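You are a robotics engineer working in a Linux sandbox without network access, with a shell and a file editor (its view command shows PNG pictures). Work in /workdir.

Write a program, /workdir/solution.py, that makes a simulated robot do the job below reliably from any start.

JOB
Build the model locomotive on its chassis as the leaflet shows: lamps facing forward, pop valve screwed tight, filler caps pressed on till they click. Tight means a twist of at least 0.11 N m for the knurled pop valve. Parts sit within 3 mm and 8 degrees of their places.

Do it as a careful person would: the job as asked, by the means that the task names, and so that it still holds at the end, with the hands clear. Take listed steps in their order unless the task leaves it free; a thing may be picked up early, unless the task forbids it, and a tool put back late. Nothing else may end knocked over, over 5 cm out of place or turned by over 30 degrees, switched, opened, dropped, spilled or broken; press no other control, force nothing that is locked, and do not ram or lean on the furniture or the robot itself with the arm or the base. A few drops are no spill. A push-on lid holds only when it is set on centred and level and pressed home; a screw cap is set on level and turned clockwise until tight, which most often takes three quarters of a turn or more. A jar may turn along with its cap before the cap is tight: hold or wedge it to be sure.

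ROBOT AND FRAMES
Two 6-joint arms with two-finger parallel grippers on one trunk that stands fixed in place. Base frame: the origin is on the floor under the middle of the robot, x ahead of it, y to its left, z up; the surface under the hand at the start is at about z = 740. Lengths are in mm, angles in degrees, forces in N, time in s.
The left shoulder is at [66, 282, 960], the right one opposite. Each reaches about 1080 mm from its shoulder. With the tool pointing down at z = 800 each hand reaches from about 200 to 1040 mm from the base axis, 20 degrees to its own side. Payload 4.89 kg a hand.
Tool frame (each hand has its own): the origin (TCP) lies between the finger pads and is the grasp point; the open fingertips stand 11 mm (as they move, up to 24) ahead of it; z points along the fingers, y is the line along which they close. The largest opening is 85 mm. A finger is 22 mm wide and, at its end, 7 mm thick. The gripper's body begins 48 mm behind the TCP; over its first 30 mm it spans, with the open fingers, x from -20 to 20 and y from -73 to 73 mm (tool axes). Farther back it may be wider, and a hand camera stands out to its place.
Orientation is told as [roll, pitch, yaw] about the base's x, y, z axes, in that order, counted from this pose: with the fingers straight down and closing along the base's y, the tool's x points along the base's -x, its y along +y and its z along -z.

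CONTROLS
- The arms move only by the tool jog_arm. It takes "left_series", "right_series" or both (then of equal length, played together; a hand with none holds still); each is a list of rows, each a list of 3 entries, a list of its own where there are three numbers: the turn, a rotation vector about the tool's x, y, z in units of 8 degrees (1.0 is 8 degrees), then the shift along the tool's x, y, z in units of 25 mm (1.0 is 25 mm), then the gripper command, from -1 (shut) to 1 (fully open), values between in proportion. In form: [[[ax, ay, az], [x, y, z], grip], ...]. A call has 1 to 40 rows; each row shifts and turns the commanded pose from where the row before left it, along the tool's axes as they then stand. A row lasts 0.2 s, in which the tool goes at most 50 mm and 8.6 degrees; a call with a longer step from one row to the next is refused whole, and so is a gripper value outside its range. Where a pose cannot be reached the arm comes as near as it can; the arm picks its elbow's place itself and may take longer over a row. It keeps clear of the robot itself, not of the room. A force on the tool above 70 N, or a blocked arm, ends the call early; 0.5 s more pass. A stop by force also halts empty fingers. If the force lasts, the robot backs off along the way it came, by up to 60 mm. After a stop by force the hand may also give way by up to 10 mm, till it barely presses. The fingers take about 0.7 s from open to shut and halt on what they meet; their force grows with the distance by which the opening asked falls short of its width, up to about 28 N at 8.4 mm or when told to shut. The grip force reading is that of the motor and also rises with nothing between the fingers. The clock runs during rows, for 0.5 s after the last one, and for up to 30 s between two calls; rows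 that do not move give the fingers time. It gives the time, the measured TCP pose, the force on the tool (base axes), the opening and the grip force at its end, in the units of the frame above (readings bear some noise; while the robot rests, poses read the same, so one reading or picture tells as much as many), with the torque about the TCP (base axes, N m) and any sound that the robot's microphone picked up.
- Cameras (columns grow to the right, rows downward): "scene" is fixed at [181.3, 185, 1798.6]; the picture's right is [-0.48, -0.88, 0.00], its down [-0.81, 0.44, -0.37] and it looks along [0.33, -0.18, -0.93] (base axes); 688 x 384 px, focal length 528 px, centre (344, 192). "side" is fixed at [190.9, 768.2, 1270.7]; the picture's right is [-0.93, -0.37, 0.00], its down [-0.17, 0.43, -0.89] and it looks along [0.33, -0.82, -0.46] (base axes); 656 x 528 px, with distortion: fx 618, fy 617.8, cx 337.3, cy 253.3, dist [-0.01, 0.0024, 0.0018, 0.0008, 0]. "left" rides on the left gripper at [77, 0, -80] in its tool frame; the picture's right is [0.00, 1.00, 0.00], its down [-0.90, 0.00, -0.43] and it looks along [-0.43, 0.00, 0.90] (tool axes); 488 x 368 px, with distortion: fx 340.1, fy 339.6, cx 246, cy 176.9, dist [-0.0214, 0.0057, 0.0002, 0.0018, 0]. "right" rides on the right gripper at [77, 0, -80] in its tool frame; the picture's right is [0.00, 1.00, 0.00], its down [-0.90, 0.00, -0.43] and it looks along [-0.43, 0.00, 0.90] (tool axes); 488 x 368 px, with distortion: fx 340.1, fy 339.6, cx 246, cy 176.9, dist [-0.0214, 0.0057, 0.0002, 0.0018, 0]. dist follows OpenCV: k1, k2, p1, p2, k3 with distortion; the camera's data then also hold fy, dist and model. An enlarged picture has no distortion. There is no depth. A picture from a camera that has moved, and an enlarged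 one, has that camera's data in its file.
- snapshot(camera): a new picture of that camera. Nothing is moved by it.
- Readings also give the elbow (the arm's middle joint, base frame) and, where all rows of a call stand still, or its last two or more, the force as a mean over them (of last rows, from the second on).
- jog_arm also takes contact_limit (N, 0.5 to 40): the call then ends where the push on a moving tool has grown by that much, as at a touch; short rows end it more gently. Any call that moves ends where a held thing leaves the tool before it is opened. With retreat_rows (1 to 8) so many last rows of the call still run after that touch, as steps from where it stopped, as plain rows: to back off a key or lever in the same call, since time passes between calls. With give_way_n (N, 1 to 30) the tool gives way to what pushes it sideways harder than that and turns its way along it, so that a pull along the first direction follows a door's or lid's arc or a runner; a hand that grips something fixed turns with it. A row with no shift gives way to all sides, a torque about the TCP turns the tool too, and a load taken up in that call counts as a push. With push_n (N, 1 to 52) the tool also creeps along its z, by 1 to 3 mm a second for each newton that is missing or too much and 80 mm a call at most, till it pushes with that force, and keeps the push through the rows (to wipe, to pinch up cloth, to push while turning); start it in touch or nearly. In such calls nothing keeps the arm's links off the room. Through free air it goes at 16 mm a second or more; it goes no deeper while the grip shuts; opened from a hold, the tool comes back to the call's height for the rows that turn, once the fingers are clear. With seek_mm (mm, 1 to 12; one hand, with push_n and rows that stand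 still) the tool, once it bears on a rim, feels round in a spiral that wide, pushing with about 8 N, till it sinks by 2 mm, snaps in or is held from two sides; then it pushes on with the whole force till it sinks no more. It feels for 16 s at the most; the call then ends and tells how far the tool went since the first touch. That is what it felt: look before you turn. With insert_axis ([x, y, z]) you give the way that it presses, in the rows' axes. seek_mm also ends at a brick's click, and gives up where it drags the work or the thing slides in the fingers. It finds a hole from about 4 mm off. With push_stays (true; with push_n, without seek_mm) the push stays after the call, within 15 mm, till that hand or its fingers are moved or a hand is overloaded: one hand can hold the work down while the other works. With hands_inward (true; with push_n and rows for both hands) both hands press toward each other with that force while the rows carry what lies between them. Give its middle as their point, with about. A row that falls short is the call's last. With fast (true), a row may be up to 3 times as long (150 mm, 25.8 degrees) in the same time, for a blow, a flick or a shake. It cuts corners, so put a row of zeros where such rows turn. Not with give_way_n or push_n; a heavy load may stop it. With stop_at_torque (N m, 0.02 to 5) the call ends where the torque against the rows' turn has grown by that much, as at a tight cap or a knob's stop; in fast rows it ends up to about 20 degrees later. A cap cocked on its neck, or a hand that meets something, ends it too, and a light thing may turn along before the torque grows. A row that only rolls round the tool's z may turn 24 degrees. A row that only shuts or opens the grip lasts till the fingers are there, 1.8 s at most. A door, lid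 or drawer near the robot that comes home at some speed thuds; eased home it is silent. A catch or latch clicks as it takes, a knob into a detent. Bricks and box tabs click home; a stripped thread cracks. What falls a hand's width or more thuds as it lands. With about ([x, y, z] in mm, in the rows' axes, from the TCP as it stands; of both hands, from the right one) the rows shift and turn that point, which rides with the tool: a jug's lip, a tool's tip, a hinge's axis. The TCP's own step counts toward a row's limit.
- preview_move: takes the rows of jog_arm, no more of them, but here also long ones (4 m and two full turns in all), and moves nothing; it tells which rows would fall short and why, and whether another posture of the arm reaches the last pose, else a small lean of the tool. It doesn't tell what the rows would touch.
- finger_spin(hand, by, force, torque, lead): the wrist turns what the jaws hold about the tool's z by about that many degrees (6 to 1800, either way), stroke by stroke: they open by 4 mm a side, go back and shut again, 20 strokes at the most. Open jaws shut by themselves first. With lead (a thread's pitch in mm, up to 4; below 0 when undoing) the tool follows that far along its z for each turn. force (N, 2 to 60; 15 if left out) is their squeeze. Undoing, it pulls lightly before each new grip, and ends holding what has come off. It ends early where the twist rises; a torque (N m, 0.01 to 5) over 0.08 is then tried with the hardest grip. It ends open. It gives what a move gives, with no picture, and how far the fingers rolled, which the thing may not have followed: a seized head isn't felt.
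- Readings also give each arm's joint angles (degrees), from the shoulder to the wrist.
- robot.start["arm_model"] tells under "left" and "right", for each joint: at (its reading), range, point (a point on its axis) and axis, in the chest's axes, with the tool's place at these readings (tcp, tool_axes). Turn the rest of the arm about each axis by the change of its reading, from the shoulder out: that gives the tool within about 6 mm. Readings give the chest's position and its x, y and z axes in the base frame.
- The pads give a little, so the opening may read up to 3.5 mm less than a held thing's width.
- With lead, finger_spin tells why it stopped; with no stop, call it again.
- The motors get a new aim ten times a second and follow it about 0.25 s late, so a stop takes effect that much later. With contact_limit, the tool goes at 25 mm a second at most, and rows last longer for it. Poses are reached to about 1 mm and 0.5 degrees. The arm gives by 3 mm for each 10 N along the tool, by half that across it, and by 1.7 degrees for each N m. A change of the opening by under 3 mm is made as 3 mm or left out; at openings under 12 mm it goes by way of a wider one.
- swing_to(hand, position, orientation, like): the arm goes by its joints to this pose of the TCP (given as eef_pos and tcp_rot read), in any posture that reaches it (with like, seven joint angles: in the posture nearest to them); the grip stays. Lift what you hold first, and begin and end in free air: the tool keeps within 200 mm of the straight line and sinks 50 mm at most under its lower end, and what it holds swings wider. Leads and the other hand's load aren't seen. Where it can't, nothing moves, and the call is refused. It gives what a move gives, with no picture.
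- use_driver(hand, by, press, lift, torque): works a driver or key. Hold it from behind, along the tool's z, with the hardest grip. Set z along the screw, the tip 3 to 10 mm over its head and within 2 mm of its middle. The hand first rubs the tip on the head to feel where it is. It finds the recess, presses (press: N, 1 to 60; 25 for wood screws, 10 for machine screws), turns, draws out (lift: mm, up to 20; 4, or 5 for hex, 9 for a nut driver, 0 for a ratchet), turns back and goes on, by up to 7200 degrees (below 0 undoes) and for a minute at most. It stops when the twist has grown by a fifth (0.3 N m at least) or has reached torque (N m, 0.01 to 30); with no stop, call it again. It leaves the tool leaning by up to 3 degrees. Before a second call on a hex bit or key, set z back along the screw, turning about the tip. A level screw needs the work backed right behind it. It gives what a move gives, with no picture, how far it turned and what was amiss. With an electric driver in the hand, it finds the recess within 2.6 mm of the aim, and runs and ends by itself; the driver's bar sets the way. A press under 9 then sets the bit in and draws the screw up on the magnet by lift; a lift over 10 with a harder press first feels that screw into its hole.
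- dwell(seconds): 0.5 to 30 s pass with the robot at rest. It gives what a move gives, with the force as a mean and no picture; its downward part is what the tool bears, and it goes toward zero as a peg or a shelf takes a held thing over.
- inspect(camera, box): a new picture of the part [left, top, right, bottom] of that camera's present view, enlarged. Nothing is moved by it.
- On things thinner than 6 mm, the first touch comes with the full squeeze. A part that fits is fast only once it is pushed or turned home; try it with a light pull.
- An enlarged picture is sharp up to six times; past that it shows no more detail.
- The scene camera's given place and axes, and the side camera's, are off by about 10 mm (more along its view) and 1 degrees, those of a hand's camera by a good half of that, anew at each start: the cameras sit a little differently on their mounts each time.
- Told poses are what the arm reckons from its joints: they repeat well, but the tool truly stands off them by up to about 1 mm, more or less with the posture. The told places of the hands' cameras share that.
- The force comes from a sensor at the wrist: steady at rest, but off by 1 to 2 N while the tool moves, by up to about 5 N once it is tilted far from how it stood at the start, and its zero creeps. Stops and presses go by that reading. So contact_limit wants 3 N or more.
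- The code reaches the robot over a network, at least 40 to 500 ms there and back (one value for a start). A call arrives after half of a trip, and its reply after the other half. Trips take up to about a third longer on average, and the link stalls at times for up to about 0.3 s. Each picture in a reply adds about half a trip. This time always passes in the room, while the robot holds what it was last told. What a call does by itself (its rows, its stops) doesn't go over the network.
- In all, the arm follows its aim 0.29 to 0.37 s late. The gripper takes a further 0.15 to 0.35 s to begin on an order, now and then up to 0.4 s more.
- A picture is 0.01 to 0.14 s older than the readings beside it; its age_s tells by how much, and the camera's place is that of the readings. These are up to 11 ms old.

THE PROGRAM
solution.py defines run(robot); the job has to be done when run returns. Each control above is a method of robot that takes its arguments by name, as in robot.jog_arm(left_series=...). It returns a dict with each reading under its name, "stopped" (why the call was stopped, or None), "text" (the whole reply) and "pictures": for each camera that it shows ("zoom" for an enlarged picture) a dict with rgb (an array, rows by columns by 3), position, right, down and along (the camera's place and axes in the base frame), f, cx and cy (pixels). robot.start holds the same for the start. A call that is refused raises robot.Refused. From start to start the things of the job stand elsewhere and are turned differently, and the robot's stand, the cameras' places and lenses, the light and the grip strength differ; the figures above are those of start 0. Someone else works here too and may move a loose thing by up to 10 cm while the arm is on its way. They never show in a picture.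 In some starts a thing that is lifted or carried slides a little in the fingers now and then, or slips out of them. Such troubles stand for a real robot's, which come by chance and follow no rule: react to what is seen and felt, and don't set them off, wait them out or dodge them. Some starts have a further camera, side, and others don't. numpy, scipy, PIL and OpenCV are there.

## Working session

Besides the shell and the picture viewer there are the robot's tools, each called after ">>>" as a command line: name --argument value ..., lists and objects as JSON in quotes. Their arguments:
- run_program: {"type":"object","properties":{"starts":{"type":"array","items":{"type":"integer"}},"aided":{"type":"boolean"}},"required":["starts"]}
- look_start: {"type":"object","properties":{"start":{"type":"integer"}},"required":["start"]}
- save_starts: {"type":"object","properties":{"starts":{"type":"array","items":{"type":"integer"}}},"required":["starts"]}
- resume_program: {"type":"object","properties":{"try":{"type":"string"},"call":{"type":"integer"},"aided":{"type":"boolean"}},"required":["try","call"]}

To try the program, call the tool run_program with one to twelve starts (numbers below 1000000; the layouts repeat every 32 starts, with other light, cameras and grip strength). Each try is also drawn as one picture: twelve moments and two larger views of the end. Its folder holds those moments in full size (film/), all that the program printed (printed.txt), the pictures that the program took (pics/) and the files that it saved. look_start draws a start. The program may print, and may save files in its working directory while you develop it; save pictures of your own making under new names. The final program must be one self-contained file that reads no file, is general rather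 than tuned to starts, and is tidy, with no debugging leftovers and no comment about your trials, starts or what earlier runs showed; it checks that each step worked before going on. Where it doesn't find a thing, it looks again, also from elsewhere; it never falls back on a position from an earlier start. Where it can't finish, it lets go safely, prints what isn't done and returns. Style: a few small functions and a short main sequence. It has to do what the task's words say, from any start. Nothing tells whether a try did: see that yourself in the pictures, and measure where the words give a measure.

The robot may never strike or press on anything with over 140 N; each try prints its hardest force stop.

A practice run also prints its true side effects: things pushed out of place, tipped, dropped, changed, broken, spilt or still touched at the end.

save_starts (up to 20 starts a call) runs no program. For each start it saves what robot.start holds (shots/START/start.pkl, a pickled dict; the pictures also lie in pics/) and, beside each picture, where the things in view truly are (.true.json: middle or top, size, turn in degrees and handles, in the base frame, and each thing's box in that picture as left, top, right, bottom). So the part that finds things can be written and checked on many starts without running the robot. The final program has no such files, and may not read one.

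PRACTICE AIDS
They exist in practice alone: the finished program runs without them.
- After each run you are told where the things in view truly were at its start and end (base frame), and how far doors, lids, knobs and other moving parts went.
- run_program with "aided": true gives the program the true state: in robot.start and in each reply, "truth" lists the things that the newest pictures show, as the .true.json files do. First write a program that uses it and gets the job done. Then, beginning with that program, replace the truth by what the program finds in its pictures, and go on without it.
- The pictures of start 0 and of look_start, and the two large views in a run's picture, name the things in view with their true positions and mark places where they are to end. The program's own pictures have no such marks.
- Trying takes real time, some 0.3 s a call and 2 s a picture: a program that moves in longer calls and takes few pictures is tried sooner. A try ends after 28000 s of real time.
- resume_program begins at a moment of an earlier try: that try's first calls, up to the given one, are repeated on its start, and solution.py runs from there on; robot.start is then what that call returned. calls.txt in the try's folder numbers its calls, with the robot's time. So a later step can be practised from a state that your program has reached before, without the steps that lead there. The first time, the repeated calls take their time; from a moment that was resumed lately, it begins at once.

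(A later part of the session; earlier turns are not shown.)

```bash
cd /workdir && cat src/80_gripping.py src/85_handling.py
```

```text
# ---------------------------------------------------------------- choosing grips

USUAL_GAP, NARROW_GAP = 3.0, 1.4        # room at each side of a part between the opened fingers
LEAST_ROOM = 0.7
AWKWARD = 3.6                           # the cost from which a plan is worth some effort to avoid


@dataclass
class Grips:
    tools: np.ndarray       # poses in the part's frame
    widths: np.ndarray
    holds: np.ndarray       # costs for how badly each holds
    levers: np.ndarray      # the part's weight twists it out of the fingers where this, taken level, reaches 1

    def __getitem__(self, picks):
        return Grips(*(column[picks] for column in vars(self).values()))

    def strains(self, places):
        """For each grip and each pose of the part, costs for the tool's lean and the twist in the fingers."""
        ups = np.einsum("ni,gij->gnj", places[:, 2, :3], self.tools[:, :3, :3])
        leans, twists = angle_between(ups, -Z), np.linalg.norm(np.cross(self.levers[:, None], ups), axis=2)
        return np.where((leans < 95) & (twists < 1), (leans / 55) ** 2 + 4 * twists ** 2, np.inf)


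def pinch_grips(kind, axis, spans, frame, axes):
    """The columns of the grips for one pinch and one orientation of the tool."""
    low, high = np.array(spans, float).T
    width, middle = (high - low) @ axis, (high + low) / 2
    patch = grid(*[[middle[k]] if axis[k] else spaced(*spans[k], max(0.5, (high - low)[k] / 30)) for k in range(3)])
    x, _, z = ((patch - middle) @ axes).T
    aside, tip = grid((x.max() + 7) * np.linspace(-1, 1, 9),
                      z.min() + np.array([2.5, 4, 5.5, 7, 9, 11, 13.5, 16, 19, 23, 28, 34])).T
    bites = np.minimum(10.5 - np.abs(x - aside[:, None]), tip[:, None] - z) * (tip[:, None] - z < 37)
    shares = (bites > 0.3) / np.maximum((bites > 0.3).sum(1, keepdims=True), 1)
    means = shares @ patch
    spreads = np.sqrt(np.maximum(shares @ np.sum(patch ** 2, 1) - np.sum(means ** 2, 1), 0))
    levers = apply(inverse(frame), kind.balance) - means
    costs = (3 / (spreads + 1) + (4 + kind.weight) / (np.maximum(bites.max(1), 0) + 0.5) + np.abs(shares @ x - aside) / 20
             + np.linalg.norm(levers[:, :2], axis=1) / 50)
    wide = (apply(inverse(frame), kind.cloud) - middle) @ axes
    wide = wide[np.abs(np.abs(wide[:, 1]) - width / 2 - 9.5) < 9]
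    blocked = ((np.abs(wide[:, 0] - aside[:, None]) < 11) & (wide[:, 2] < tip[:, None])).any(1)
    good = (costs < 3.2) & ~blocked
    tools = frame @ poses(middle + np.c_[aside, 0 * tip, tip - tip_reach(width)] @ axes.T, [axes] * len(tip))
    levers = levers @ axes * (kind.weight / 30 / (spreads + 1))[:, None]
    return tools[good], np.full(good.sum(), width), costs[good], levers[good]


def grips_from(kind, pinches):
    found = []
    for axis, spans, frame in pinches:
        angles = [0] if axis is Z and len(kind.twins) == ROUND else [*range(0, 360, 15), 170, 175, 185, 190]
        for angle, sign in grid(angles, (1, -1) if axis is Z or len(kind.twins) == 1 else (1,)):
            z = turn(axis, angle) @ (X if axis is Z else Z)
            found.append(pinch_grips(kind, axis, spans, frame, np.c_[np.cross(sign * axis, z), sign * axis, z]))
    return Grips(*map(np.concatenate, zip(*found)))


@lru_cache(maxsize=None)
def grips_for(kind):
    return grips_from(kind, kind.pinches)


def rough_grips(part):
    """Grips across the part's whole outline as it lies; it may turn between the fingers as they close."""
    kind, pinches = part.shape, []
    for yaw in range(0, 180, 15):
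        frame = pose(kind.balance, level(part)[:3, :3].T @ turn(Z, yaw))
        ways = apply(inverse(frame), kind.hull)[:, 1]
        if np.ptp(ways) < OPEN - 2 * USUAL_GAP:
            pinches.append(pinch(Y, (-4, 4), (ways.min(), ways.max()), (-3, 3), frame=frame))
    return grips_from(kind, pinches)


@dataclass
class Plan:
    hand: Hand
    grip: np.ndarray        # the tool in the part's frame
    width: float
    opening: float          # of the fingers on their way to the part
    start: np.ndarray       # the part where it is taken
    end: np.ndarray         # the part where it is let go
    way: np.ndarray         # the direction that it comes from to get there
    cost: float
    slack: float = 4.0      # how much farther than planned the fingers may close


def opened(width, gap=USUAL_GAP):
    return min(width + 2 * gap, OPEN)


def tightness(gap):
    return np.where(gap > LEAST_ROOM, 1.6 / np.clip(gap, LEAST_ROOM, 4) - 0.4, np.inf)


def first_costs(hand, grips, places, gap, way, things):
    """For each grip and place: costs for the posture and for repeating a failure, and for crowded fingertips."""
    costs = grips.strains(places)
    tight, (g, n) = np.full(costs.shape, np.inf), np.nonzero(np.isfinite(costs))
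    tools = places[n] @ grips.tools[g]
    margins = np.min([joints_for(hand.side, pose(offset) @ tools)[1] for offset in (O, 45 * way + 20 * Z)], axis=0)
    beyond = np.maximum(tools[:, 1, 3] * MIRROR[hand.side][1], 0)
    repeats = sum(np.exp(-np.sum(((tools - tried)[:, :3] / [0.6, 0.6, 0.6, 25]) ** 2, (1, 2))) for tried in hand.tried)
    costs[g, n] += 1.5 / np.maximum(margins, 1.5) + beyond / 300 + 0.7 * repeats
    g, n, tools, least = (column[margins > 1.5] for column in (g, n, tools, np.full(len(g), 4.0)))
    for x, sign, out in grid((-11, 11), (-1, 1), (0, gap + 7.5)) if len(g) else ():
        corners = np.c_[x + 0 * least, sign * (grips.widths[g] / 2 + out), tip_reach(grips.widths[g]), 1 + 0 * least]
        least = np.minimum(least, gaps(pose(), np.einsum("nij,nj->ni", tools, corners) * [1, 1, 1, 0], things, 4.0))
    tight[g, n] = tightness(least)
    return costs, tight


def working_room(side, tool, width, gap, direction, things):
    """The least room that the hand has while its fingers work at this pose, and on its way there."""
    least, wide = 4.0, opened(width, gap)
    for way, opening in ((0, wide), (0, width), (10, wide), (25, wide), (50, wide)):
        if least > LEAST_ROOM:
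            least = hand_room(side, shifted(tool, way * direction), opening, things, least)
    return least


def plan_grip(hand, part, grips, gap, ends, way, things):
    """The best of the grips that takes the part as it lies and lets it go at one of the end poses, or None.

    Costs start out as hopeful guesses, which are put right one by one for whichever grip is in the lead."""
    places, spaces, ways = [level(part) @ part.shape.twins, np.array(ends)], (gap, USUAL_GAP), (Z, way)
    grips = grips[np.isfinite(grips.strains(places[1])).any(1)]
    grips = grips[np.isfinite(sum(first_costs(hand, grips, places[0], gap, Z, things))).any(1)]
    costs, tight = zip(*[first_costs(hand, grips, places[k], spaces[k], ways[k], things) for k in (0, 1)])
    checked, doubts = [np.zeros(cost.shape, bool) for cost in costs], [np.zeros(cost.shape) for cost in costs]
    best, holds = [(cost + more).min(1) for cost, more in zip(costs, tight)], grips.holds + (USUAL_GAP - gap) / 2
    for _ in range(1500):
        totals = holds + best[0] + best[1]
        if np.isinf(totals).all():
            break
        g = totals.argmin()
        grip, width = grips.tools[g], grips.widths[g]
        picks = [(costs[k][g] + tight[k][g] + doubts[k][g]).argmin() for k in (0, 1)]
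        unchecked = [k for k in (0, 1) if not checked[k][g, picks[k]]]
        if unchecked:
            k = unchecked[0]
            pick, tool = picks[k], places[k][picks[k]] @ grip
            least = working_room(hand.side, tool, width, spaces[k], way if k else -tool[:3, 2], things)
            alike = (np.abs(grips.tools - grip)[:, :3, :3].max((1, 2)) < 1e-6) & (grips.widths == width)
            doubts[k][alike & ~checked[k][:, pick], pick] += 0.15 * min(tightness(least) - tight[k][g, pick], 2.0)
            tight[k][g, pick], doubts[k][g, pick], checked[k][g, pick] = tightness(least), 0, True
            tight[k][alike & (np.linalg.norm((grips.tools - grip)[:, :3, 3], axis=1) < -least), pick] = np.inf
            best[k][alike] = (costs[k][alike] + tight[k][alike] + doubts[k][alike]).min(1)
        elif room(grip, hand_balls(round(width) + 2), [Thing(part.shape, pose())]) > 0.3:
            return Plan(hand, grip, width, opened(width, gap), places[0][picks[0]], places[1][picks[1]], way, totals[g])
        else:
            holds[g] = np.inf
    return None


def level(part):
    """The part's pose; a round part's is rolled about its axis until its y is level."""
    if len(part.shape.twins) < ROUND:
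        return part.pose
    z = part.pose[:3, 2]
    y = unit(np.cross(Z, z) + 1e-6 * Y)
    return pose(part.pose[:3, 3], np.c_[np.cross(y, z), y, z])


def best_plan(bench, part, grips, ends, way=Z, foreseen=()):
    plans, things = [], [*bench.things(part), *foreseen]
    for gap in (USUAL_GAP, NARROW_GAP):
        if all(plan.cost > AWKWARD for plan in plans):
            plans += filter(None, [plan_grip(hand, part, grips, gap, ends, way, things) for hand in bench.hands])
    return min(plans, key=lambda plan: plan.cost + 0.3 * is_parked(plan.hand), default=None)


def will_be_shut_in(bench, part):
    """Whether the model will be in the way of taking the part when its turn comes."""
    last = max(k for k, step in enumerate(bench.steps) if step.kind is part.shape)
    model = [Thing(step.kind, bench.seat(step)) for step in bench.steps[:last]]
    ends = level(part) @ part.shape.twins
    now, later = (best_plan(bench, part, grips_for(part.shape), ends, Z, foreseen) for foreseen in ([], model))
    LOG(*["  shut in?", part.shape.name, now and now.cost, later and later.cost] * int(not later or not now or later.cost > now.cost + 0.3))
    return now and (not later or later.cost > now.cost + 1.2)


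# ---------------------------------------------------------------- turning parts over

def grounded(kind, T):
    return shifted(T, -apply(T, kind.hull)[:, 2].min() * Z)


def ground_costs(kind, T):
    """For each grip, the cost of holding the part at this pose over bare level ground."""
    grips, places = grips_for(kind), T @ kind.twins
    costs = grips.strains(places)
    for width in np.unique(grips.widths):
        spans, these = np.array(hand_boxes(width) + hand_boxes(opened(width))), grips.widths == width
        ups = np.einsum("ni,gij->gnj", places[:, 2], grips.tools[these])
        lows = ups[..., :3] @ spans.mean(2).T - np.abs(ups[..., :3]) @ np.ptp(spans, axis=2).T / 2
        costs[these] += tightness(ups[..., 3] + (lows - np.tile(EXTRA_ROOM, 2)).min(2) - 0.2)
    return costs.min(1)


def releases(kind, rest):
    """Poses, a little raised or tilted at most, from which a part drops into this rest, each with a cost for the drop."""
    found = [(shifted(rest, drop * Z), drop / 5) for drop in (0, 3, 6)]
    for axis in (Y, -Y) if len(kind.twins) == ROUND else (Y, -Y, X, -X):
        tilted = [grounded(kind, pose(O, turn(axis, angle)) @ rest) for angle in range(0, 90, 10)]
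        heights = np.array([apply(T, kind.balance)[2] for T in tilted])
        if heights[2] < heights[0] - 1:
            return []                   # it would not stay standing
        found += [(tilted[k], 0.8 + (heights[k] - heights[0]) / 20) for k in (2, 4, 6) if all(np.diff(heights[:k + 3]) > 0)]
    return found


@lru_cache(maxsize=None)
def ways_to_set_down(kind):
    """For each rest: the cost of getting the part ready from there, and its releases with each grip's cost for them."""
    holds, up = grips_for(kind).holds, X if kind in (DOOR, BUFFER) else Z
    ways = [[(T, drop + ground_costs(kind, T)) for T, drop in releases(kind, rest)] for rest in kind.rests]
    takings = np.array([holds + ground_costs(kind, rest) for rest in kind.rests])
    left = np.where(kind.rests[:, 2, :3] @ up == np.max(kind.rests[:, 2, :3] @ up), 0, 30.0)
    for _ in range(3):
        onward = np.min([costs + left[k] for k, each in enumerate(ways) for _, costs in each], axis=0)
        left = np.minimum(left, 1 + (takings + onward).min(1))
    return list(zip(left, ways))


def free_spot(bench, part):
    """A place on the mat with room all round, handy to the part and to the robot."""
    spots = apply(bench.frame, grid(range(-320, 321, 20), range(-150, 61, 15), [MAT_TOP]))
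    standing = [thing for thing in bench.things(part) if apply(thing.pose, thing.shape.hull)[:, 2].max() > spots[0, 2] + 1]
    clear = np.min([gaps(pose(height * Z), np.c_[spots, np.zeros(len(spots))], standing, 200.0) for height in (5, 50)], 0)
    far = np.linalg.norm(spots - part.centre, axis=1) / 600 + ((np.linalg.norm(spots[:, :2], axis=1) - 540) / 280) ** 4
    crowded = 60 / np.clip(clear - part.shape.radius, 1, 90)
    return spots[np.argmin(far + crowded + bench.rng.random(len(far)) / 4)]


def plan_setting_down(bench, part):
    """A move to a free spot that turns the part readier to go on, or else leaves it lying as it does, or None."""
    kind, spot = part.shape, free_spot(bench, part)
    places = [pose(spot, turn(Z, yaw)) for yaw in bench.rng.permutation(18) * 20]
    as_it_lies = grounded(kind, pose(O, level(part)[:3, :3]) @ pose(-kind.centre))
    grips, halves = grips_for(kind), kind.twins[::max(len(kind.twins) // 2, 1)]
    taking, options = grips.holds + ground_costs(kind, as_it_lies), []
    now = (kind.rests[:, None] @ kind.twins @ inverse(as_it_lies))[..., 2, 2].max(1).argmax()
    for left, ways in ways_to_set_down(kind):
        if left < ways_to_set_down(kind)[now][0] - 0.5:
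            options += sorted([(left + np.min(taking + costs), T) for T, costs in ways], key=lambda option: option[0])[:4]
    for total, T in sorted(options, key=lambda option: option[0])[:8]:
        plan = total < np.inf and best_plan(bench, part, grips, [place @ T @ half for place in places for half in halves])
        LOG("  setting down", kind.name, total, T[2].round(2), plan and plan.cost)
        if plan and plan.cost < total + 2:
            return plan
    ends = [place @ as_it_lies @ half for place in places[:3] for half in halves]
    plan = best_plan(bench, part, grips, ends)
    LOG("  as it lies", plan and plan.cost)
    if not plan:
        plan = best_plan(bench, part, rough_grips(part), ends)
        LOG("  rough", plan and plan.cost)
        return plan and replace(plan, slack=plan.width - 4, cost=plan.cost + AWKWARD)
    return plan
# ---------------------------------------------------------------- handling parts

def grasp(bench, plan, part):
    """Closes the fingers on the part; returns the pose at which they found it."""
    hand, kind = plan.hand, part.shape
    LOG("  plan", hand.side, "cost", plan.cost, "w", plan.width, "grip", plan.grip[:3, 3], "leans", [angle_between((T @ plan.grip)[:3, 2], -Z).round() for T in (plan.start, plan.end)])
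    hand.tried.append(plan.start @ plan.grip)
    make_way_for(bench, hand)
    hand.set_fingers(plan.opening)
    tool = plan.start @ plan.grip
    above = way_out(bench, hand, tool, -tool[:3, 2], 30)
    travel(bench, hand, advanced(above, -8))
    hand.slide(above, 4.0)
    start = last_look(bench, hand, part) @ plan.start
    tool = start @ plan.grip
    hand.slide(advanced(tool, -20), 8.0)
    if not hand.slide(tool, 5.0, contact_limit=6):
        if np.linalg.norm((hand.pose - tool)[:3, 3]) > 2:
            raise Setback(f"the fingers met something on their way to the {kind.name}")
        hand.slide(advanced(hand.pose, -2))
    hand.set_fingers(0)
    LOG("  gripped", kind.name, "opening", hand.opening, "of", plan.width, "miss", P6(inverse(tool) @ hand.pose), "F", hand.force)
    if not -plan.slack < hand.opening - plan.width < 2:
        raise Setback(f"the fingers did not close on the {kind.name}")
    return start


def take(bench, plan, part):
    """Grips the part and lifts it clear."""
    hand, kind, start = plan.hand, part.shape, grasp(bench, plan, part)
    hand.load, hand.width = (part, centred_between_fingers(inverse(hand.pose) @ start, plan.grip)), hand.opening
    if abs(start[2, 2]) < 0.15 and start[2, 3] > bench.floor(start[:3, 3]) + 25 and kind in (DOOR, BUFFER):
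        hand.slide(shifted(hand.pose, (kind.depth + 4) * start[:3, 2]), 4.0)          # out of the hole that it sticks in
    hand.slide(way_out(bench, hand, hand.pose, Z, 12), 5.0)
    LOG("  weight", kind.name, kind.weight, hand.note(bench.robot.dwell(seconds=0.5))["text"][:0], hand.force)


def last_look(bench, hand, part):
    """Makes sure that the part still lies under the fingers; returns the small motion that corrects its pose."""
    view, others = hand.view(apply(part.pose, part.shape.hull)), bench.things(part)
    T = fit_edges(part.shape, part.pose, [view], others, prior=leeway([1.5, 1.5, 0.3], [0.5, 0.5, 1.5]))
    support, count = edge_support(part.shape, T, [view], others)
    LOG("  last look", view.index, support, count, P6(T @ inverse(part.pose))[3:], apply(T, part.shape.centre) - part.centre)
    if count > 25 and support < 0.3:
        raise Setback(f"the {part.shape.name} is no longer where it was")
    motion, part.pose = T @ inverse(part.pose), T
    return motion


def centred_between_fingers(held, grip):
    """The fingers square a part to themselves as they close."""
    closing = held[:3, :3] @ grip[:3, 1]
    squared = pose(O, aligning(closing, Y)) @ held
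    return shifted(squared, -apply(squared, grip[:3, 3])[1] * Y)


def check_grip(bench, hand):
    """Looks how the part sits in the fingers, for it may have slid."""
    part, axes = hand.load[0], hand.pose[:3, :3]
    view, others = hand.view(apply(part.pose, part.shape.hull)), bench.things(part)

    def fitted(T, prior):
        T = fit_edges(part.shape, T, [view], others, prior=prior)
        return T, edge_support(part.shape, T, [view], others)[0]

    T, support = fitted(part.pose, leeway([0.5, 0.15, 0.5], [0.7, 1.5, 0.7], axes))
    LOG("  in hand", view.index, support, (apply(T, part.shape.centre) - part.centre) @ axes, turn_vector(T @ inverse(part.pose)) @ axes)
    if support < 0.55 or np.linalg.norm(apply(T, part.shape.centre) - part.centre) > 1.5:
        sinking, pads = unit(axes[2, 1] * axes[:, 1] - Z), apply(hand.pose, (tip_reach(hand.opening) - 6) * Z)
        prior = leeway([4, 0.15, 0.7], [0.7, 8, 0.7], np.c_[sinking, axes[:, 1], np.cross(sinking, axes[:, 1])])
        guesses = [nudged(part.pose, np.r_[way * sinking, angle * axes[:, 1]], pads)
                   for way, angle in grid((0, 3, 6, 10), (0, -8, 8, -18, 18))]
        slid, slid_support = max((fitted(guess, prior) for guess in guesses), key=lambda fit: fit[1])
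        LOG("  slid?", slid_support, (apply(slid, part.shape.centre) - part.centre) @ axes, turn_vector(slid @ inverse(part.pose)) @ axes)
        if slid_support > support + 0.04:
            T, support = slid, slid_support
    if support > 0.35:
        hand.load, part.pose = (part, inverse(hand.pose) @ T), T


def carry_over(bench, hand, end, way, height):
    """Brings the held part to this height over its place."""
    above = way_out(bench, hand, hand.holding_at(end), way, height + 8)
    travel(bench, hand, shifted(above, 6 * way))
    hand.slide(above, 3.0)
    check_grip(bench, hand)


def let_go(bench, hand, way=Z):
    """Opens the fingers and backs the hand out into free air."""
    hand.load = None
    hand.set_fingers(opened(hand.opening))
    back = -hand.pose[:3, 2]

    def roominess(direction):
        return sum(min(spare_room(bench, hand, shifted(hand.pose, far * direction)), 2.5) for far in (3, 7, 12, 18, 26, 40))

    direction = max((back, way, Z, unit(back + way), unit(back + Z)), key=roominess)
    hand.slide(way_out(bench, hand, hand.pose, direction, 30), 6.0)


def set_down(bench, hand, end):
    """Lowers the held part on to the mat and lets it go."""
    carry_over(bench, hand, end, Z, 4)
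    hand.slide(hand.holding_at(shifted(end, 6 * Z)), 5.0, contact_limit=5)
    hand.slide(hand.holding_at(shifted(end, -6 * Z)), 2.0, contact_limit=3)
    let_go(bench, hand)


def put_aside(bench, hand):
    """Sets the held part down on a free spot, turned as near as can be to the way it is held."""
    part = hand.load[0]
    spot, things = free_spot(bench, part), bench.things(part)
    up = part.pose[2, :3]
    rest = min((rest @ twin for rest in part.shape.rests for twin in part.shape.twins), key=lambda T: -T[2, :3] @ up)
    hanging = pose(O, part.pose[:3, :3]) @ pose(-part.shape.centre)
    ends = [pose(spot + lift * Z, turn(Z, yaw)) @ T for lift in (0, 5, 10, 20) for yaw in range(0, 360, 30)
            for T in (rest, shifted(hanging, -apply(hanging, part.shape.hull)[:, 2].min() * Z))]
    set_down(bench, hand, max(ends, key=lambda T: min(hand_room(hand.side, hand.holding_at(T), hand.opening + 6, things), 1)))


def rearrange(bench, part, most=np.inf):
    """Moves a part to where it lies handier, if that costs no more than so much; tells whether it did."""
    plan = plan_setting_down(bench, part)
    if not plan or plan.cost > most:
        return False
    take(bench, plan, part)
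    set_down(bench, plan.hand, plan.end)
    bench.moves += 1
    return True


def clear_round(bench, part):
    """Moves away the nearest neighbour that hems the part in."""
    def gap(other):
        return room(part.pose, balls_of(part.shape), [other], 60.0)

    for other in sorted((other for other in bench.loose if other is not part and gap(other) < 60), key=gap):
        if not examine(bench, other):
            return bench.lose(other)
        if rearrange(bench, other):
            return None
    raise Setback(f"the {part.shape.name} cannot be gripped where it lies")


def recover(bench):
    """Leaves both hands empty and in free air."""
    for hand in bench.hands:
        if hand.holds:
            try:
                hand.slide(way_out(bench, hand, hand.pose, Z, 0), 5.0, contact_limit=10)
                put_aside(bench, hand)
            except Setback as setback:
                print(f"Could not set the part down neatly: {setback}.")
        if hand.load:
            bench.lose(hand.load[0])
        if hand.load or spare_room(bench, hand, hand.pose) < 9:
            let_go(bench, hand)
```

```bash
cd /workdir && cat src/90_building.py src/70_looking.py
```

```text
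# ---------------------------------------------------------------- building

TIGHT = 0.15                # N m, safely over the 0.11 that the pop valve needs


def find_seat(bench, hand, step):
    """The step's place as the hand's camera sees it from here; the chassis may have crept."""
    chassis, others = bench.chassis, bench.things(bench.chassis)
    view = hand.view(apply(bench.seat(step), grid(*[(-55, 55)] * 2, (-30, 10))))
    T = fit_edges(CHASSIS, chassis.pose, [view], others, prior=leeway([1.5, 1.5, 0.01], [0.01, 0.01, 0.4]))
    support, count = edge_support(CHASSIS, T, [view], others)
    LOG("  chassis", view.index, support, count, (apply(T, step.place[:3, 3]) - bench.seat(step)[:3, 3]), P6(inverse(bench.frame) @ T))
    if support > 0.4 and count > 25:
        bench.move_chassis(T)
    return bench.seat(step)


def look_at_chassis(bench):
    """Measures anew where the chassis stands."""
    hand, chassis, views = hand_for(bench, bench.chassis.centre), bench.chassis, []
    for _ in range(2):
        views.append(next_view(bench, hand, chassis, views, (280, 340), (12, 30)))
    others, reaches, prior = bench.things(chassis), (8, 6, 4, 2.5, 1.5, 1, 0.6, 0.4), leeway([10, 10, 0.01], [0.01, 0.01, 3])
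    fits = [fit_edges(CHASSIS, chassis.pose, views, others, reaches[first:], prior) for first in (0, 2, 4)]
    supports = [edge_support(CHASSIS, T, views, others)[0] for T in fits]
    LOG("  chassis anew", views[0].index, np.round(supports, 2), P6(inverse(chassis.pose) @ fits[np.argmax(supports)]), P6(inverse(bench.frame) @ fits[np.argmax(supports)]))
    if max(supports) > 0.35:
        bench.move_chassis(fits[np.argmax(supports)])
    bench.jostled = False


def insert(bench, plan, step):
    """Sets the held part on its place, feeling for it if need be, until it has sunk home."""
    hand, kind, way = plan.hand, step.kind, plan.way
    twin, part = inverse(bench.seat(step)) @ plan.end, hand.load[0]
    hand.tried.append(plan.end @ plan.grip)

    def height():
        return (part.pose - end)[:3, 3] @ way - kind.proud

    for _ in range(3):
        carry_over(bench, hand, bench.seat(step) @ twin, way, kind.depth)
        bench.begun, bench.jostled = step, bench.jostled or way[2] < 0.5
        end = find_seat(bench, hand, step) @ twin
        if hand_room(hand.side, hand.holding_at(end), hand.opening, bench.things(part)) < -1:
            raise Setback(f"the {kind.name} has slid too far in the fingers")
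        hand.slide(hand.holding_at(shifted(end, (kind.depth + 4) * way)), 5.0, contact_limit=5)
        hand.slide(hand.holding_at(shifted(end, -3 * way)), 2.0, contact_limit=4)
        LOG("    touch", P6(inverse(end) @ part.pose), "F", hand.force, "op", hand.opening)
        if height() > kind.depth + 5:
            raise Setback(f"something is in the way of the {kind.name}")
        before = np.inf
        while 1.0 < height() < before - 1.5:
            before = height()
            hand.push(-way, 8, rows=8)
            LOG("    push", P6(inverse(end) @ part.pose), "F", hand.force)
        if height() > 1.8:
            bench.jostled = True
            hand.push(-way, 12, seek_mm=4)
            LOG("    seek", P6(inverse(end) @ part.pose), "F", hand.force)
        if height() <= 1.8:
            return hand.tried.clear()
        hand.slide(shifted(hand.pose, (kind.depth + 4) * way), 4.0)
    raise Setback(f"the {kind.name} would not go on")


def put_on(bench, step, part):
    """Puts the part on its place, or else makes it easier to get at."""
    kind, goal = step.kind, bench.seat(step)
    plan = best_plan(bench, part, grips_for(kind), goal @ kind.twins, goal[:3, 2])
    cost = plan.cost if plan else np.inf
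    if cost > AWKWARD + bench.moves and rearrange(bench, part, cost):
        return
    if not plan:
        return clear_round(bench, part)
    take(bench, plan, part)
    for hand in bench.hands:
        hand.clicked = False
    insert(bench, plan, step)
    part.pose = advanced(bench.seat(step) @ inverse(goal) @ plan.end, kind.proud)
    let_go(bench, plan.hand, plan.way)


def screw_tight(bench, valve):
    """Turns the valve clockwise until it has twice refused to go further."""
    valve.pose = pose(valve.pose[:3, 3], bench.chassis.pose[:3, :3])
    grips = grips_from(VALVE, VALVE.pinches[:1])
    plan = best_plan(bench, valve, grips[np.abs(grips.tools[:, :2, 2:]).max((1, 2)) < 0.01], valve.pose @ VALVE.twins)
    if not plan:
        raise Setback("the pop valve cannot be gripped for turning")
    hand, refusals = plan.hand, 0
    grasp(bench, plan, valve)
    top = hand.pose[2, 3]
    for _ in range(8):
        reply = hand.note(bench.robot.finger_spin(hand=hand.side, by=720, torque=TIGHT, lead=1.5))
        refusals = refusals + 1 if "rose to the torque" in reply["text"] else 0
        LOG("  sunk", top - hand.pose[2, 3], hand.force)
        if refusals == 2:
            break
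    valve.pose = shifted(valve.pose, (hand.pose[2, 3] - top) * Z)
    let_go(bench, hand)
    return refusals == 2


def press_home(bench, cap, seat):
    """Presses a cap down with the shut fingertips; tells whether it has clicked, or is felt to be fully down."""
    hand, reach = hand_for(bench, cap.centre), cap.shape.hull[:, 2].max() + tip_reach(0)
    over = cap.pose[:3, 3] + (reach + 10) * Z
    tool = max((pose(over, turn(Z, yaw) @ DOWN) for yaw in range(0, 360, 15)),
               key=lambda T: min(hand_room(hand.side, advanced(T, 10), 0, bench.things(cap)), 8)
               - np.linalg.norm(turn_vector(T @ inverse(hand.pose))) / 100)
    hand.set_fingers(0)
    travel(bench, hand, advanced(tool, -8))
    hand.slide(advanced(tool, 4), 3.0)
    hand.slide(advanced(tool, 14), 2.0, contact_limit=4)
    LOG("  touched", hand.pose[2, 3] - tip_reach(0) - 13 - bench.frame[2, 3], hand.force)
    for force in (34, 45):
        hand.push(-Z, force, rows=10)
        clicked = any(each.clicked for each in bench.hands)
        LOG("  pressed", clicked, hand.pose[2, 3] - tip_reach(0) - 13 - bench.frame[2, 3], hand.force)
        if clicked:
            break
    home = clicked or hand.pose[2, 3] - reach < seat[2, 3] - 0.3
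    hand.slide(advanced(tool, -25))
    cap.pose = shifted(cap.pose, home * (seat - cap.pose)[2, 3] * Z)
    return home


def in_place(bench, step, part, proud=0.0):
    """Whether the part, as last seen, has sunk on to its pegs, or stands no more than so much too high on them."""
    kind, offsets = step.kind, inverse(bench.seat(step) @ step.kind.twins) @ part.pose
    shift = apply(inverse(bench.seat(step)), part.centre) - kind.centre
    angle = (angle_between(offsets[0][:3, 2], Z) if len(offsets) == ROUND
             else min(np.linalg.norm(turn_vector(offset)) for offset in offsets))
    LOG(*["  in place?", kind.name, shift, angle] * int(np.linalg.norm(shift) < 20))
    return np.linalg.norm(shift[:2]) < 3.5 and -3.5 < shift[2] < 2.3 + proud and angle < 7.5


def part_on_seat(bench, step):
    """The part that is seen to sit on the step's place, or None."""
    supposed = Thing(step.kind, advanced(bench.seat(step), step.kind.proud))
    near = [part for part in bench.loose if part.shape is step.kind and np.linalg.norm(part.centre - supposed.centre) < 15]
    part = near[0] if near else supposed
    if not examine(bench, part, search=False) or not in_place(bench, step, part, step.kind.proud):
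        return None
    bench.loose += [part] * (not near)
    return part


def attempt(bench, step):
    """Takes a step of the leaflet one stage on, and enters it as built once it has been seen to be right."""
    kind = step.kind
    if bench.jostled:
        look_at_chassis(bench)
    part = bench.begun is step and part_on_seat(bench, step) or find_part(bench, kind, bench.seat(step)[:3, 3])
    if not in_place(bench, step, part, kind.proud):
        return put_on(bench, step, part)
    if kind.proud and not (screw_tight(bench, part) if kind is VALVE else press_home(bench, part, bench.seat(step))):
        raise Setback(f"the {kind.name} is not fast yet")
    if not kind.proud or examine(bench, part, search=False) and in_place(bench, step, part):
        bench.loose.remove(part)
        bench.built[step] = part
    return None


def safely(bench, action, *arguments):
    """Runs an action; after a setback it leaves the hands empty and clear."""
    try:
        action(bench, *arguments)
    except (Setback, ValueError, bench.robot.Refused) as setback:
        print(f"Setback: {setback}.")
        LOG("SETBACK", setback, traceback.format_exc() if isinstance(setback, ValueError) else "")
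        bench.jostled = True
        recover(bench)


def fetch_out(bench, part):
    if not (examine(bench, part) and (not rearrange(bench, part) or examine(bench, part))):
        bench.lose(part)


def lay_out(bench):
    """Finds all the parts, and moves those into the open that the growing model would shut in."""
    for _ in range(3):
        if any(map(bench.missing, LARGEST_FIRST)):
            survey(bench)
    for _ in range(3):
        shut_in = [part for part in bench.loose if will_be_shut_in(bench, part)]
        for part in shut_in:
            safely(bench, fetch_out, part)
        while bench.lost:
            look_around(bench, bench.lost.pop())
        if not shut_in:
            break


def carry_out(bench, step):
    """Does one step, starting afresh after each setback."""
    bench.moves = 0
    for hand in bench.hands:
        hand.tried.clear()
    for count in range(20):
        LOG("=====", step.kind.name)
        if count in (8, 14):
            bench.duds.clear()
            safely(bench, survey)
        safely(bench, attempt, step)
        if step in bench.built:
            return
    raise Setback(f"the {step.kind.name} could not be put on")


def check_model(bench):
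    """Looks the model over from all round, and strikes off the steps whose part may have shifted since."""
    hand, views = hand_for(bench, bench.chassis.centre), []
    whole = Thing(Shape(box(MOTLEY, (-125, 140), (-55, 55), (-25, 110))), bench.chassis.pose)
    for face in (at(1, 0, 1), at(0, -1, 1), at(-1, 0, 1), at(0, 1, 3)):
        aim(bench, hand, whole, [], (330, 400), (15, 30, 45), bench.frame[:3, :3] @ face)
        views += hand.quarters()
    for step, part in list(bench.built.items()):
        others = bench.things(part)
        T = fit_edges(part.shape, part.pose, views, others, prior=leeway(3, 4))
        support, count = edge_support(part.shape, T, views, others)
        LOG("  check", step.kind.name, support, count, P6(inverse(part.pose) @ T))
        if count > 30 and (support < 0.35 or np.linalg.norm(apply(T, part.shape.centre) - part.centre) > 3):
            bench.loose.append(bench.built.pop(step))


def build(bench):
    """Carries out the steps that are still to do, in the leaflet's order."""
    for step in bench.steps:
        if step not in bench.built:
            carry_out(bench, step)


def run(robot):
    bench = Bench(robot)
    try:
        get_bearings(bench)
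        lay_out(bench)
        build(bench)
        check_model(bench)
        build(bench)
    except (Setback, ValueError, robot.Refused) as setback:
        print(f"Stopped: {setback}.")
    try:
        recover(bench)
        for hand in bench.hands:
            park(bench, hand)
    except (Setback, robot.Refused) as setback:
        print(f"The arms stay where they are: {setback}.")
    undone = [step.kind.name for step in bench.steps if step not in bench.built]
    print("Not done: " + ", ".join(undone) + "." if undone else "The locomotive is built.")
# ---------------------------------------------------------------- looking

PATCH = Shape(box(MAT, (-60, 60), (-50, 50), (0, 2)))
STATIONS = [(90, -150), (70, 90), (350, 110), (370, -140)]       # on the hand's half of the table
DECK_HEIGHT = 740 - TABLE_TOP


def viewpoints(hand, target, distances, leans):
    """Tool poses that aim the camera at the target, the directions that it is seen from, and the effort of each."""
    heading, lean, spin, distance = grid(range(0, 360, 30), leans, range(0, 360, 40), distances).T
    axes = Rotation.from_euler("ZYZ", np.c_[heading, 180 - lean, spin], degrees=True).as_matrix()
    tools = poses(target - distance[:, None] * axes[:, :, 2], axes) @ inverse(hand.mount)
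    joints, margins = joints_for(hand.side, tools)
    tilts = angle_between(tools[:, :3, 2], -Z)
    effort = np.abs(joints - hand.joints).max(1) / 120 + (tilts / 60) ** 2 + (distance - min(distances)) / 150
    usable = (margins > 3) & (tilts < 65)
    return tools[usable], -axes[usable, :, 2], effort[usable]


def aim(bench, hand, thing, views, distances, leans, face=None):
    """Goes to where the thing is in plain sight: from another side than in the earlier views, or facing a side of it."""
    tools, sides, cost = viewpoints(hand, thing.centre, distances, leans)
    points = apply(thing.pose, thing.shape.cloud[::len(thing.shape.cloud) // 40])
    others, things = bench.things(thing), bench.things()
    for side in np.unique(sides.round(3), axis=0):
        cost[sides @ side > 0.999] += 4 * hidden(thing.centre + distances[0] * side, points, others, 3.0).mean()
    for view in views:
        cost += 3 * np.clip(1 - angle_between(sides, view.eye - thing.centre) / 55, 0, 1)
    if face is not None:
        cost += angle_between(sides, face) / 15
    for tool in islice((tool for tool in tools[np.argsort(cost)] if hand_room(hand.side, tool, OPEN, things) >= 12), 12):
        route = find_route(bench, hand, tool)
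        if route:
            return follow(hand, route)
    raise Setback("no place to look from")


def next_view(bench, hand, thing, views, distances=(175, 220, 280), leans=(12, 30, 48), face=None):
    aim(bench, hand, thing, views, distances, leans, face)
    return hand.view(apply(thing.pose, thing.shape.hull))


def overlook(bench, hand, spot, earlier=(), face=None):
    """Pictures of the surroundings of a spot on the table."""
    aim(bench, hand, Thing(PATCH, pose(spot)), earlier, (380, 440, 520), (8, 22, 36), face)
    return hand.quarters()


def call_up(bench, hand):
    """Gives the hand the room to itself and opens its fingers, which would block its camera's view."""
    make_way_for(bench, hand)
    if hand.asked < OPEN:
        hand.set_fingers(OPEN)
    return hand


def hand_for(bench, spot):
    """The hand that looks after this part of the table; near the middle, the one that is already at work."""
    x = apply(inverse(bench.frame), spot)[0]
    return call_up(bench, max(bench.hands, key=lambda hand: MIRROR[hand.side][1] * x - 280 * is_parked(hand)))


def chassis_in(view, guess):
    """The chassis's pose in a picture, and how well the picture bears it out."""
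    fits = [fit_edges(CHASSIS, T, [view], reaches=(6, 6, 4, 2.5, 1.5, 1, 0.6, 0.5), prior=leeway(20, 5))
            for T in (guess, spot_chassis(view, guess[2, 3])[0]) if angle_between(T[:3, 0], guess[:3, 0]) < 20]
    return max(((T, edge_support(CHASSIS, T, [view])[0]) for T in fits), key=lambda fit: fit[1])


def calibrate(bench, hand):
    """Finds how the hand's camera sits on its mount by looking at the chassis from several sides.

    Returns the chassis's pose as this hand sees it."""
    views, traced, guess = [], [], bench.chassis.pose
    for distances, leans in 2 * [((300,), (12,)), ((230,), (42,)), ((300,), (42,)), ((190,), (12, 30)),
                                 ((230,), (42,)), ((360,), (30,))]:
        aim(bench, hand, Thing(CHASSIS, guess), views, distances, leans)
        views.append(hand.view(apply(guess, CHASSIS.hull * 1.1)))
        T, support = chassis_in(views[-1], guess)
        LOG("  chassis", support, P6(inverse(guess) @ T))
        if support > 0.4:
            edges = visible_edges(CHASSIS, T, views[-1], [])
            guess = guess if traced else pose(T[:3, 3], aligning(T[:3, 2], Z) @ T[:3, :3])
            traced.append((views[-1], edges[:, :3], *trace_edges(views[-1], T, edges, 0.5)[:3]))
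        if len(traced) == 6:
            break
    if len(traced) < 4:
        raise Setback("the chassis is not where it seemed to be")

    def chassis_at(x):
        return nudged(guess, np.r_[x[6:9], 0, 0, x[9]], guess[:3, 3])

    def misses(x):
        found = []
        for view, points, steps, normals, trust in traced:
            undone = view.camera @ inverse(nudged(pose(), x[:6], O)) @ inverse(view.camera)
            pixels = view.middle + (view.project(apply(undone @ chassis_at(x), points)) - view.middle) * (1 + x[10] / 100)
            found.append(trust * np.sum((pixels - steps) * normals, 1))
        return np.concatenate(found)

    x = least_squares(misses, least_squares(misses, np.zeros(11), loss="soft_l1").x, loss="cauchy", f_scale=0.5).x
    hand.lens_error, hand.zoom_error = hand.lens_error @ nudged(pose(), x[:6], O), hand.zoom_error * (1 + x[10] / 100)
    hand.cast = Evidence(traced[0][0], bench.things()).cast
    LOG("calibration", hand.side, x.round(2), np.median(np.abs(misses(x))), P6(chassis_at(x)))
    return chassis_at(x)


def get_bearings(bench):
    """Finds the chassis, and the table with it, and tunes both hands to agree on where it is."""
    pictures, (right, left) = bench.robot.start["pictures"], bench.hands
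    for _ in range(3):
        found = [spot_chassis(View(picture, told_pose(picture)), DECK_HEIGHT) for picture in pictures.values()]
        facing_robot = [(T, clarity) for T, clarity in found if T[:2, 1] @ T[:2, 3] > 0 and clarity > 0.5]
        LOG("spotted", [(P6(T), round(c, 2)) for T, c in found])
        try:
            if facing_robot:
                bench.settle(max(facing_robot, key=lambda fit: fit[1])[0])
                bench.settle(calibrate(bench, call_up(bench, right)))
                left.bias = left.bias + (bench.frame - calibrate(bench, call_up(bench, left)))[:3, 3]
                return
        except Setback as setback:
            print(f"Looking again: {setback}.")
        for hand in bench.hands:
            park(bench, hand)
        pictures = {name: bench.robot.snapshot(camera=name)["pictures"][name] for name in pictures}
    raise Setback("the chassis was not found")
```

```bash
cd /workdir && cat src/72_finding.py; cat build.py L; cat scene.py; ls runs/019_start5; grep -n "leant on" runs/*/log.txt | cut -c1-260 | head
```

```text
# ---------------------------------------------------------------- keeping track of the loose parts

LARGEST_FIRST = [BOILER, BUNKER, FRONT, ROOF, TANK, SMOKEBOX, DOOR, GAS, DOME, CHIMNEY, VALVE, BUFFER, LAMP, CAP]
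IN_HOLDER = pose(at(228.5, -50.5, -44), turn(Y, 90))            # where the smokebox door is kept


@dataclass
class Sighting:
    part: Thing
    support: float          # the share of its edges that the pictures bear out
    match: float            # how well its colours agree, up to 1
    front: float            # how clearly its badge shows, up to 1; below zero if that side is seen to be blank
    merit: float

    @property
    def likely(self):
        return self.support > (0.45 if self.match > 0.1 else 0.55)


def badge_seen(part, views, others):
    """From 1 where the mark on the part's front stands out to -1 where it is lacking; 0 if no picture shows that side."""
    verdicts = []
    for view in views if part.shape.badge else ():
        spots = [apply(part.pose, points) for points in part.shape.badge[:2]]
        spots = [points[view.shows(points) & ~hidden(view.eye, points, [part, *others, *view.riders])] for points in spots]
        if angle_between(view.eye - part.centre, part.pose[:3, 0]) < 72 and min(map(len, spots)) > 4:
            inside, beside = (np.median(view.tones[tuple(view.project(points).round().astype(int).T[::-1])], 0)
                              for points in spots)
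            verdicts.append(np.clip(2 * (inside - beside) @ part.shape.badge[2] - 1, -1, 1))
    return np.mean(verdicts or [0.0])


def sighting(bench, kind, T, evidence, others):
    """Fits a part to the pictures from a first guess and rates the result."""
    centre = apply(T, kind.centre)
    evidence = [e for e in evidence if e.view.shows(centre, -kind.radius * e.view.scale(centre))]
    views = [e.view for e in evidence]
    others = [other for other in others if other.distance(centre[None])[0] < kind.radius + 100]
    part = Thing(kind, fit_edges(kind, T, views, others))
    support, count = edge_support(kind, part.pose, views, others)
    if any(other.shape is kind and np.linalg.norm(other.centre - part.centre) < kind.half.min() for other in others):
        support = 0.0                   # that is the other one of the pair
    gain, area, seen = exact_gain(part, evidence)
    match, spaces = gain / max(area, 1) / SURE, gaps(part.pose, balls_of(kind), others)
    astray = max(spaces.min(), -spaces[balls_of(kind)[:, 2] >= 0].min())       # afloat, or sunk into something
    belief = (0.1 + np.exp(-(max(astray - 1.5, 0) / 5) ** 2)) * (1.0 if part.pose[2, 2] > 0.9 else 0.85)
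    front = badge_seen(part, views, others)
    merit = max(match + 0.2, 0.05) * support ** 2 * belief * 2 ** front * area * count ** 0.5 / seen ** 1.5
    return Sighting(part, support, match, front, merit)


def turned_round(part, evidence, floor, rng):
    """Other ways in which the part might lie at the same place: flipped about its middle, or at rest on any side."""
    kind, foot = part.shape, at(*part.centre[:2], floor(part.centre))
    flips = part.pose @ pose(kind.centre) @ poses(O, Rotation.create_group("O").as_matrix()) @ pose(-kind.centre)
    groups = [flips, *[np.array([pose(foot, turn(Z, yaw)) @ rest for yaw in range(0, 360, 15)]) for rest in kind.rests]]
    gains = [quick_gains(kind, group, evidence) for group in groups]
    enough = 0.6 * max(each.max() for each in gains)
    return [*refined(kind, np.concatenate(groups), evidence, floor, rng, 3),
            *[T for group, each in zip(groups, gains) if each.max() > enough
              for T in distinct(kind, group[each > enough], each[each > enough], 5 if group is flips else 1, 0.5)]]


def locate(bench, kind, evidence, hints=(), without=None, search=True, duds=()):
    """The best sighting of such a part at the hinted places or among what the pictures leave unexplained, or None."""
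    others, rng = bench.things(without), bench.rng
    hints = [*hints, *[bench.frame @ IN_HOLDER] * (kind is DOOR)]

    def best_of(places, *rivals):
        return max([*rivals, *[sighting(bench, kind, T, evidence, others) for T in places]], key=lambda s: s.merit)

    def hopeful(places):
        places = np.reshape(places, (-1, 4, 4))
        for dud in duds:
            places = places[np.linalg.norm(places[:, :3, 3] - dud.centre, axis=1) > kind.radius + 30]
        return places

    colours = np.flatnonzero(np.bincount(kind.skin[:, 6].astype(int)) > 0.17 * len(kind.skin)) if search else []
    places = hopeful([*hints, *[T for colour in colours for T in first_guesses(kind, colour, evidence, rng, 2500)]])
    if not len(places):
        return None
    best = best_of([*hopeful(hints), *refined(kind, places, evidence, bench.floor, rng, 3)] if search else hints[:1])
    if search:
        best = best_of(turned_round(best.part, evidence, bench.floor, rng), best)
    if kind.badge:
        best = best_of([best.part.pose @ pose(O, turn(Z, yaw)) for yaw in (90, 180, 270)], best)
    for _ in range(5):
        if best.merit > 0 and best.support < 0.62:
            best = best_of([nudged(best.part.pose, rng.normal(size=6) * [3, 3, 1.5, 4, 4, 4], best.part.centre)], best)
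    return best


def enter_parts(bench, kinds, evidence, hints=()):
    """Adds the missing parts that the pictures show to the loose ones, the clearest cases first."""
    hints, duds = list(hints), list(bench.duds)
    for needed in (0.66, 0.55, 0, 0, 0, 0, 0):
        for kind in kinds:
            while bench.missing(kind):
                found = locate(bench, kind, evidence, [part.pose for part in hints if part.shape is kind],
                               duds=[part for part in duds if part.shape is kind and not needed])
                LOG("  survey", needed, kind.name, *([found.support, found.match, P6(inverse(bench.frame) @ found.part.pose).round()] if found else []))
                if found and found.likely and found.support < needed:
                    hints.append(found.part)
                elif found and not found.likely and not needed:
                    duds.append(found.part)
                if not found or not found.likely or found.support < needed:
                    break
                bench.loose.append(found.part)
                for each in evidence:
                    each.add(found.part)


def place_leaflet(bench, evidence):
    """The leaflet stands where it best covers what does not look like the table's top."""
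    def cover(T):
        total = 0.0
        for e in evidence:
            pixels = np.flatnonzero(e.expected == WOOD)[::23]
            covered = Thing(LEAFLET, T).hits(e.view.eye, e.rays[pixels])[0] < e.depths[pixels]
            total += np.sum(e.gains(MOTLEY, pixels[covered]) - SURE / 2)
        return total

    T = bench.frame @ LEAFLET_FOOT
    for axis, most, step in ((0, 200, 10), (1, 48, 4), (0, 10, 2)):
        T = max((shifted(T, way * bench.frame[:3, axis]) for way in range(-most, most + 1, step)), key=cover)
    LOG("  leaflet", P6(inverse(bench.frame) @ T))
    bench.leaflet.shape, bench.leaflet.pose = LEAFLET, T
    for e in evidence:
        e.add(bench.leaflet)


def survey(bench):
    """Looks over the whole table, never twice from the same places, and finds all loose parts anew."""
    evidence = []
    for hand in sorted(bench.hands, key=lambda hand: is_parked(hand)):
        for x, y in STATIONS + bench.rng.uniform(-1, 1, (len(STATIONS), 2)) * (50 if bench.loose else 0):
            spot = apply(bench.frame, at(MIRROR[hand.side][1] * x, y, MAT_TOP + 5))
            views = overlook(bench, call_up(bench, hand), spot, face=bench.frame[:3, :3] @ at(0, y / 500, 1))
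            evidence += [Evidence(view, bench.things(bench.leaflet, *bench.loose), hand.cast) for view in views]
    place_leaflet(bench, evidence)
    earlier, bench.loose = bench.loose, []
    enter_parts(bench, LARGEST_FIRST, evidence, earlier)


def look_around(bench, part):
    """Searches for a lost part round the place where it was last known to be."""
    if not bench.missing(part.shape):
        return
    spot, evidence = at(*part.centre[:2], bench.floor(part.centre) + 5), []
    hand = hand_for(bench, spot)
    for _ in range(2):
        views = overlook(bench, hand, spot, [each.view for each in evidence[:1]])
        evidence += [Evidence(view, bench.things(), hand.cast) for view in views]
    enter_parts(bench, [part.shape], evidence, [part])


def examine(bench, part, search=True):
    """Looks closely at a part from two sides or more and corrects its pose; tells whether it is there."""
    hand, kind, evidence = hand_for(bench, part.centre), part.shape, []
    for count in range(1, 6):
        face = part.pose[:3, 0] if kind.badge and evidence and part.pose[2, 0] > -0.5 else None
        view = next_view(bench, hand, part, [each.view for each in evidence], face=face)
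        evidence.append(Evidence(view, bench.things(part), hand.cast))
        if count == 1:
            continue
        found = locate(bench, kind, evidence, [part.pose], part, search)
        LOG("  examined", kind.name, hand.side, view.index, *([found.support, found.match, found.front, P6(inverse(part.pose) @ found.part.pose).round(1)] if found else []))
        if not found or not found.likely:
            if not found or found.support < 0.25 or count > 2:
                break
            continue
        part.pose = found.part.pose
        whole = [each.view for each in evidence if each.view.shows(apply(part.pose, kind.hull)).all()]
        if len(whole) > 1 and (not kind.badge or found.front > 0.3 or part.pose[2, 0] < -0.5 or count > 3):
            return True
    bench.duds += [part] * search
    return False


def find_part(bench, kind, near):
    """The nearest loose part of this kind, just examined."""
    for _ in range(5):
        while bench.lost:
            look_around(bench, bench.lost.pop())
        if bench.missing(kind):
            survey(bench)
        parts = [part for part in bench.loose if part.shape is kind]
        if parts:
            part = min(parts, key=lambda part: np.linalg.norm(part.centre - near))
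            if examine(bench, part):
                return part
            bench.lose(part)
    raise Setback(f"no {kind.name} was found")
"""python3 build.py [extra dev files...] : joins src/*.py into solution.py; with extras it is a dev build that logs"""
import sys,glob,re
def core(): return "\n\n".join(open(f).read() for f in sorted(glob.glob('/workdir/src/*.py')))
if __name__=='__main__':
    s=core()
    if len(sys.argv)>1:
        s+="\n\n"+open('/workdir/devhooks.py').read()+"".join("\n\n"+open(f).read() for f in sys.argv[1:] if f!='dev')
    else:
        s=re.sub(r'^ *LOG\(.*\n','',s,flags=re.M)
        assert 'LOG' not in s
    compile(s,'solution.py','exec')
    open('/workdir/solution.py','w').write(s); print(len(s.splitlines()),'lines')
#!/bin/bash
# L [run-prefix] : prints the log of the (last) run
d=$(ls -d /workdir/runs/$1 2>/dev/null || ls -d /workdir/runs/$1* | tail -1); sed "s/np.float64//g; s/  */ /g; s/\([0-9]\.[0-9][0-9]\)[0-9]*/\1/g; s/^\[ *\([0-9]*\) [0-9]* #\([0-9]*\)\]/\1#\2/; s/\[ /[/g" $d/log.txt | grep -v "changed by as much" | grep -v "{.stops so far" | cut -c1-${W:-240}
"""rebuilds bench + evidence from saved views"""
import glob
exec(open('truth.py').read()); exec(open('mock.py').read())
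_D={}
def saved(run):
    if run not in _D:
        _D.clear(); _D[run]=pickle.load(open(sorted(glob.glob('/workdir/runs/'+run+'*'))[0]+'/views.pkl','rb'))
    return _D[run]
def view_at(run,i):
    d=dict(saved(run)[i])
    if 'jpg' in d: d['rgb']=cv2.imdecode(d['jpg'],1)
    v=View(d,d['camera'],[Thing(finger_shape(round(d['opening'])),d['tool'])]); v.d=d; v.index=i; return v
def bench_at(run,i):
    d=saved(run)[i]; b=Bench(Mock(0)); b.settle(d['frame']); b.leaflet.shape=LEAFLET; b.chassis.pose=d.get('chassis',d['frame']); th=[Thing(KN[n],T) for n,T in d['known']]; n=d.get('nloose',len(th))
    b.loose=th[:n]; b.built=dict(zip(b.steps,th[n:])); return b
def target(b,v,kind=None):
    c=[t for t in (*b.loose,*b.built.values()) if kind in (None,t.shape)]
    return min(c,key=lambda t:np.linalg.norm(v.project(t.centre)-v.size/2))
calls.txt
film
film.png
log.txt
pics
printed.txt
solution.py
views.pkl
runs/019_start5/log.txt:324:[1435 1529 #743]    < jog_arm {'contact_limit': 3} {'hardest press of base, trunk or arm so far': '64 N'} | the left forearm leant on something, up to 64 N / hardest press of base, trunk or arm so far: 64 N
runs/019_start5/log.txt:325:[1437 1531 #744]    < jog_arm {} {'hardest press of base, trunk or arm so far': '64 N'} | the left forearm leant on something, up to 64 N / hardest press of base, trunk or arm so far: 64 N
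runs/019_start5/log.txt:326:[1439 1534 #745]    < jog_arm {} {'hardest press of base, trunk or arm so far': '64 N'} | the left forearm leant on something, up to 56 N / hardest press of base, trunk or arm so far: 64 N
```

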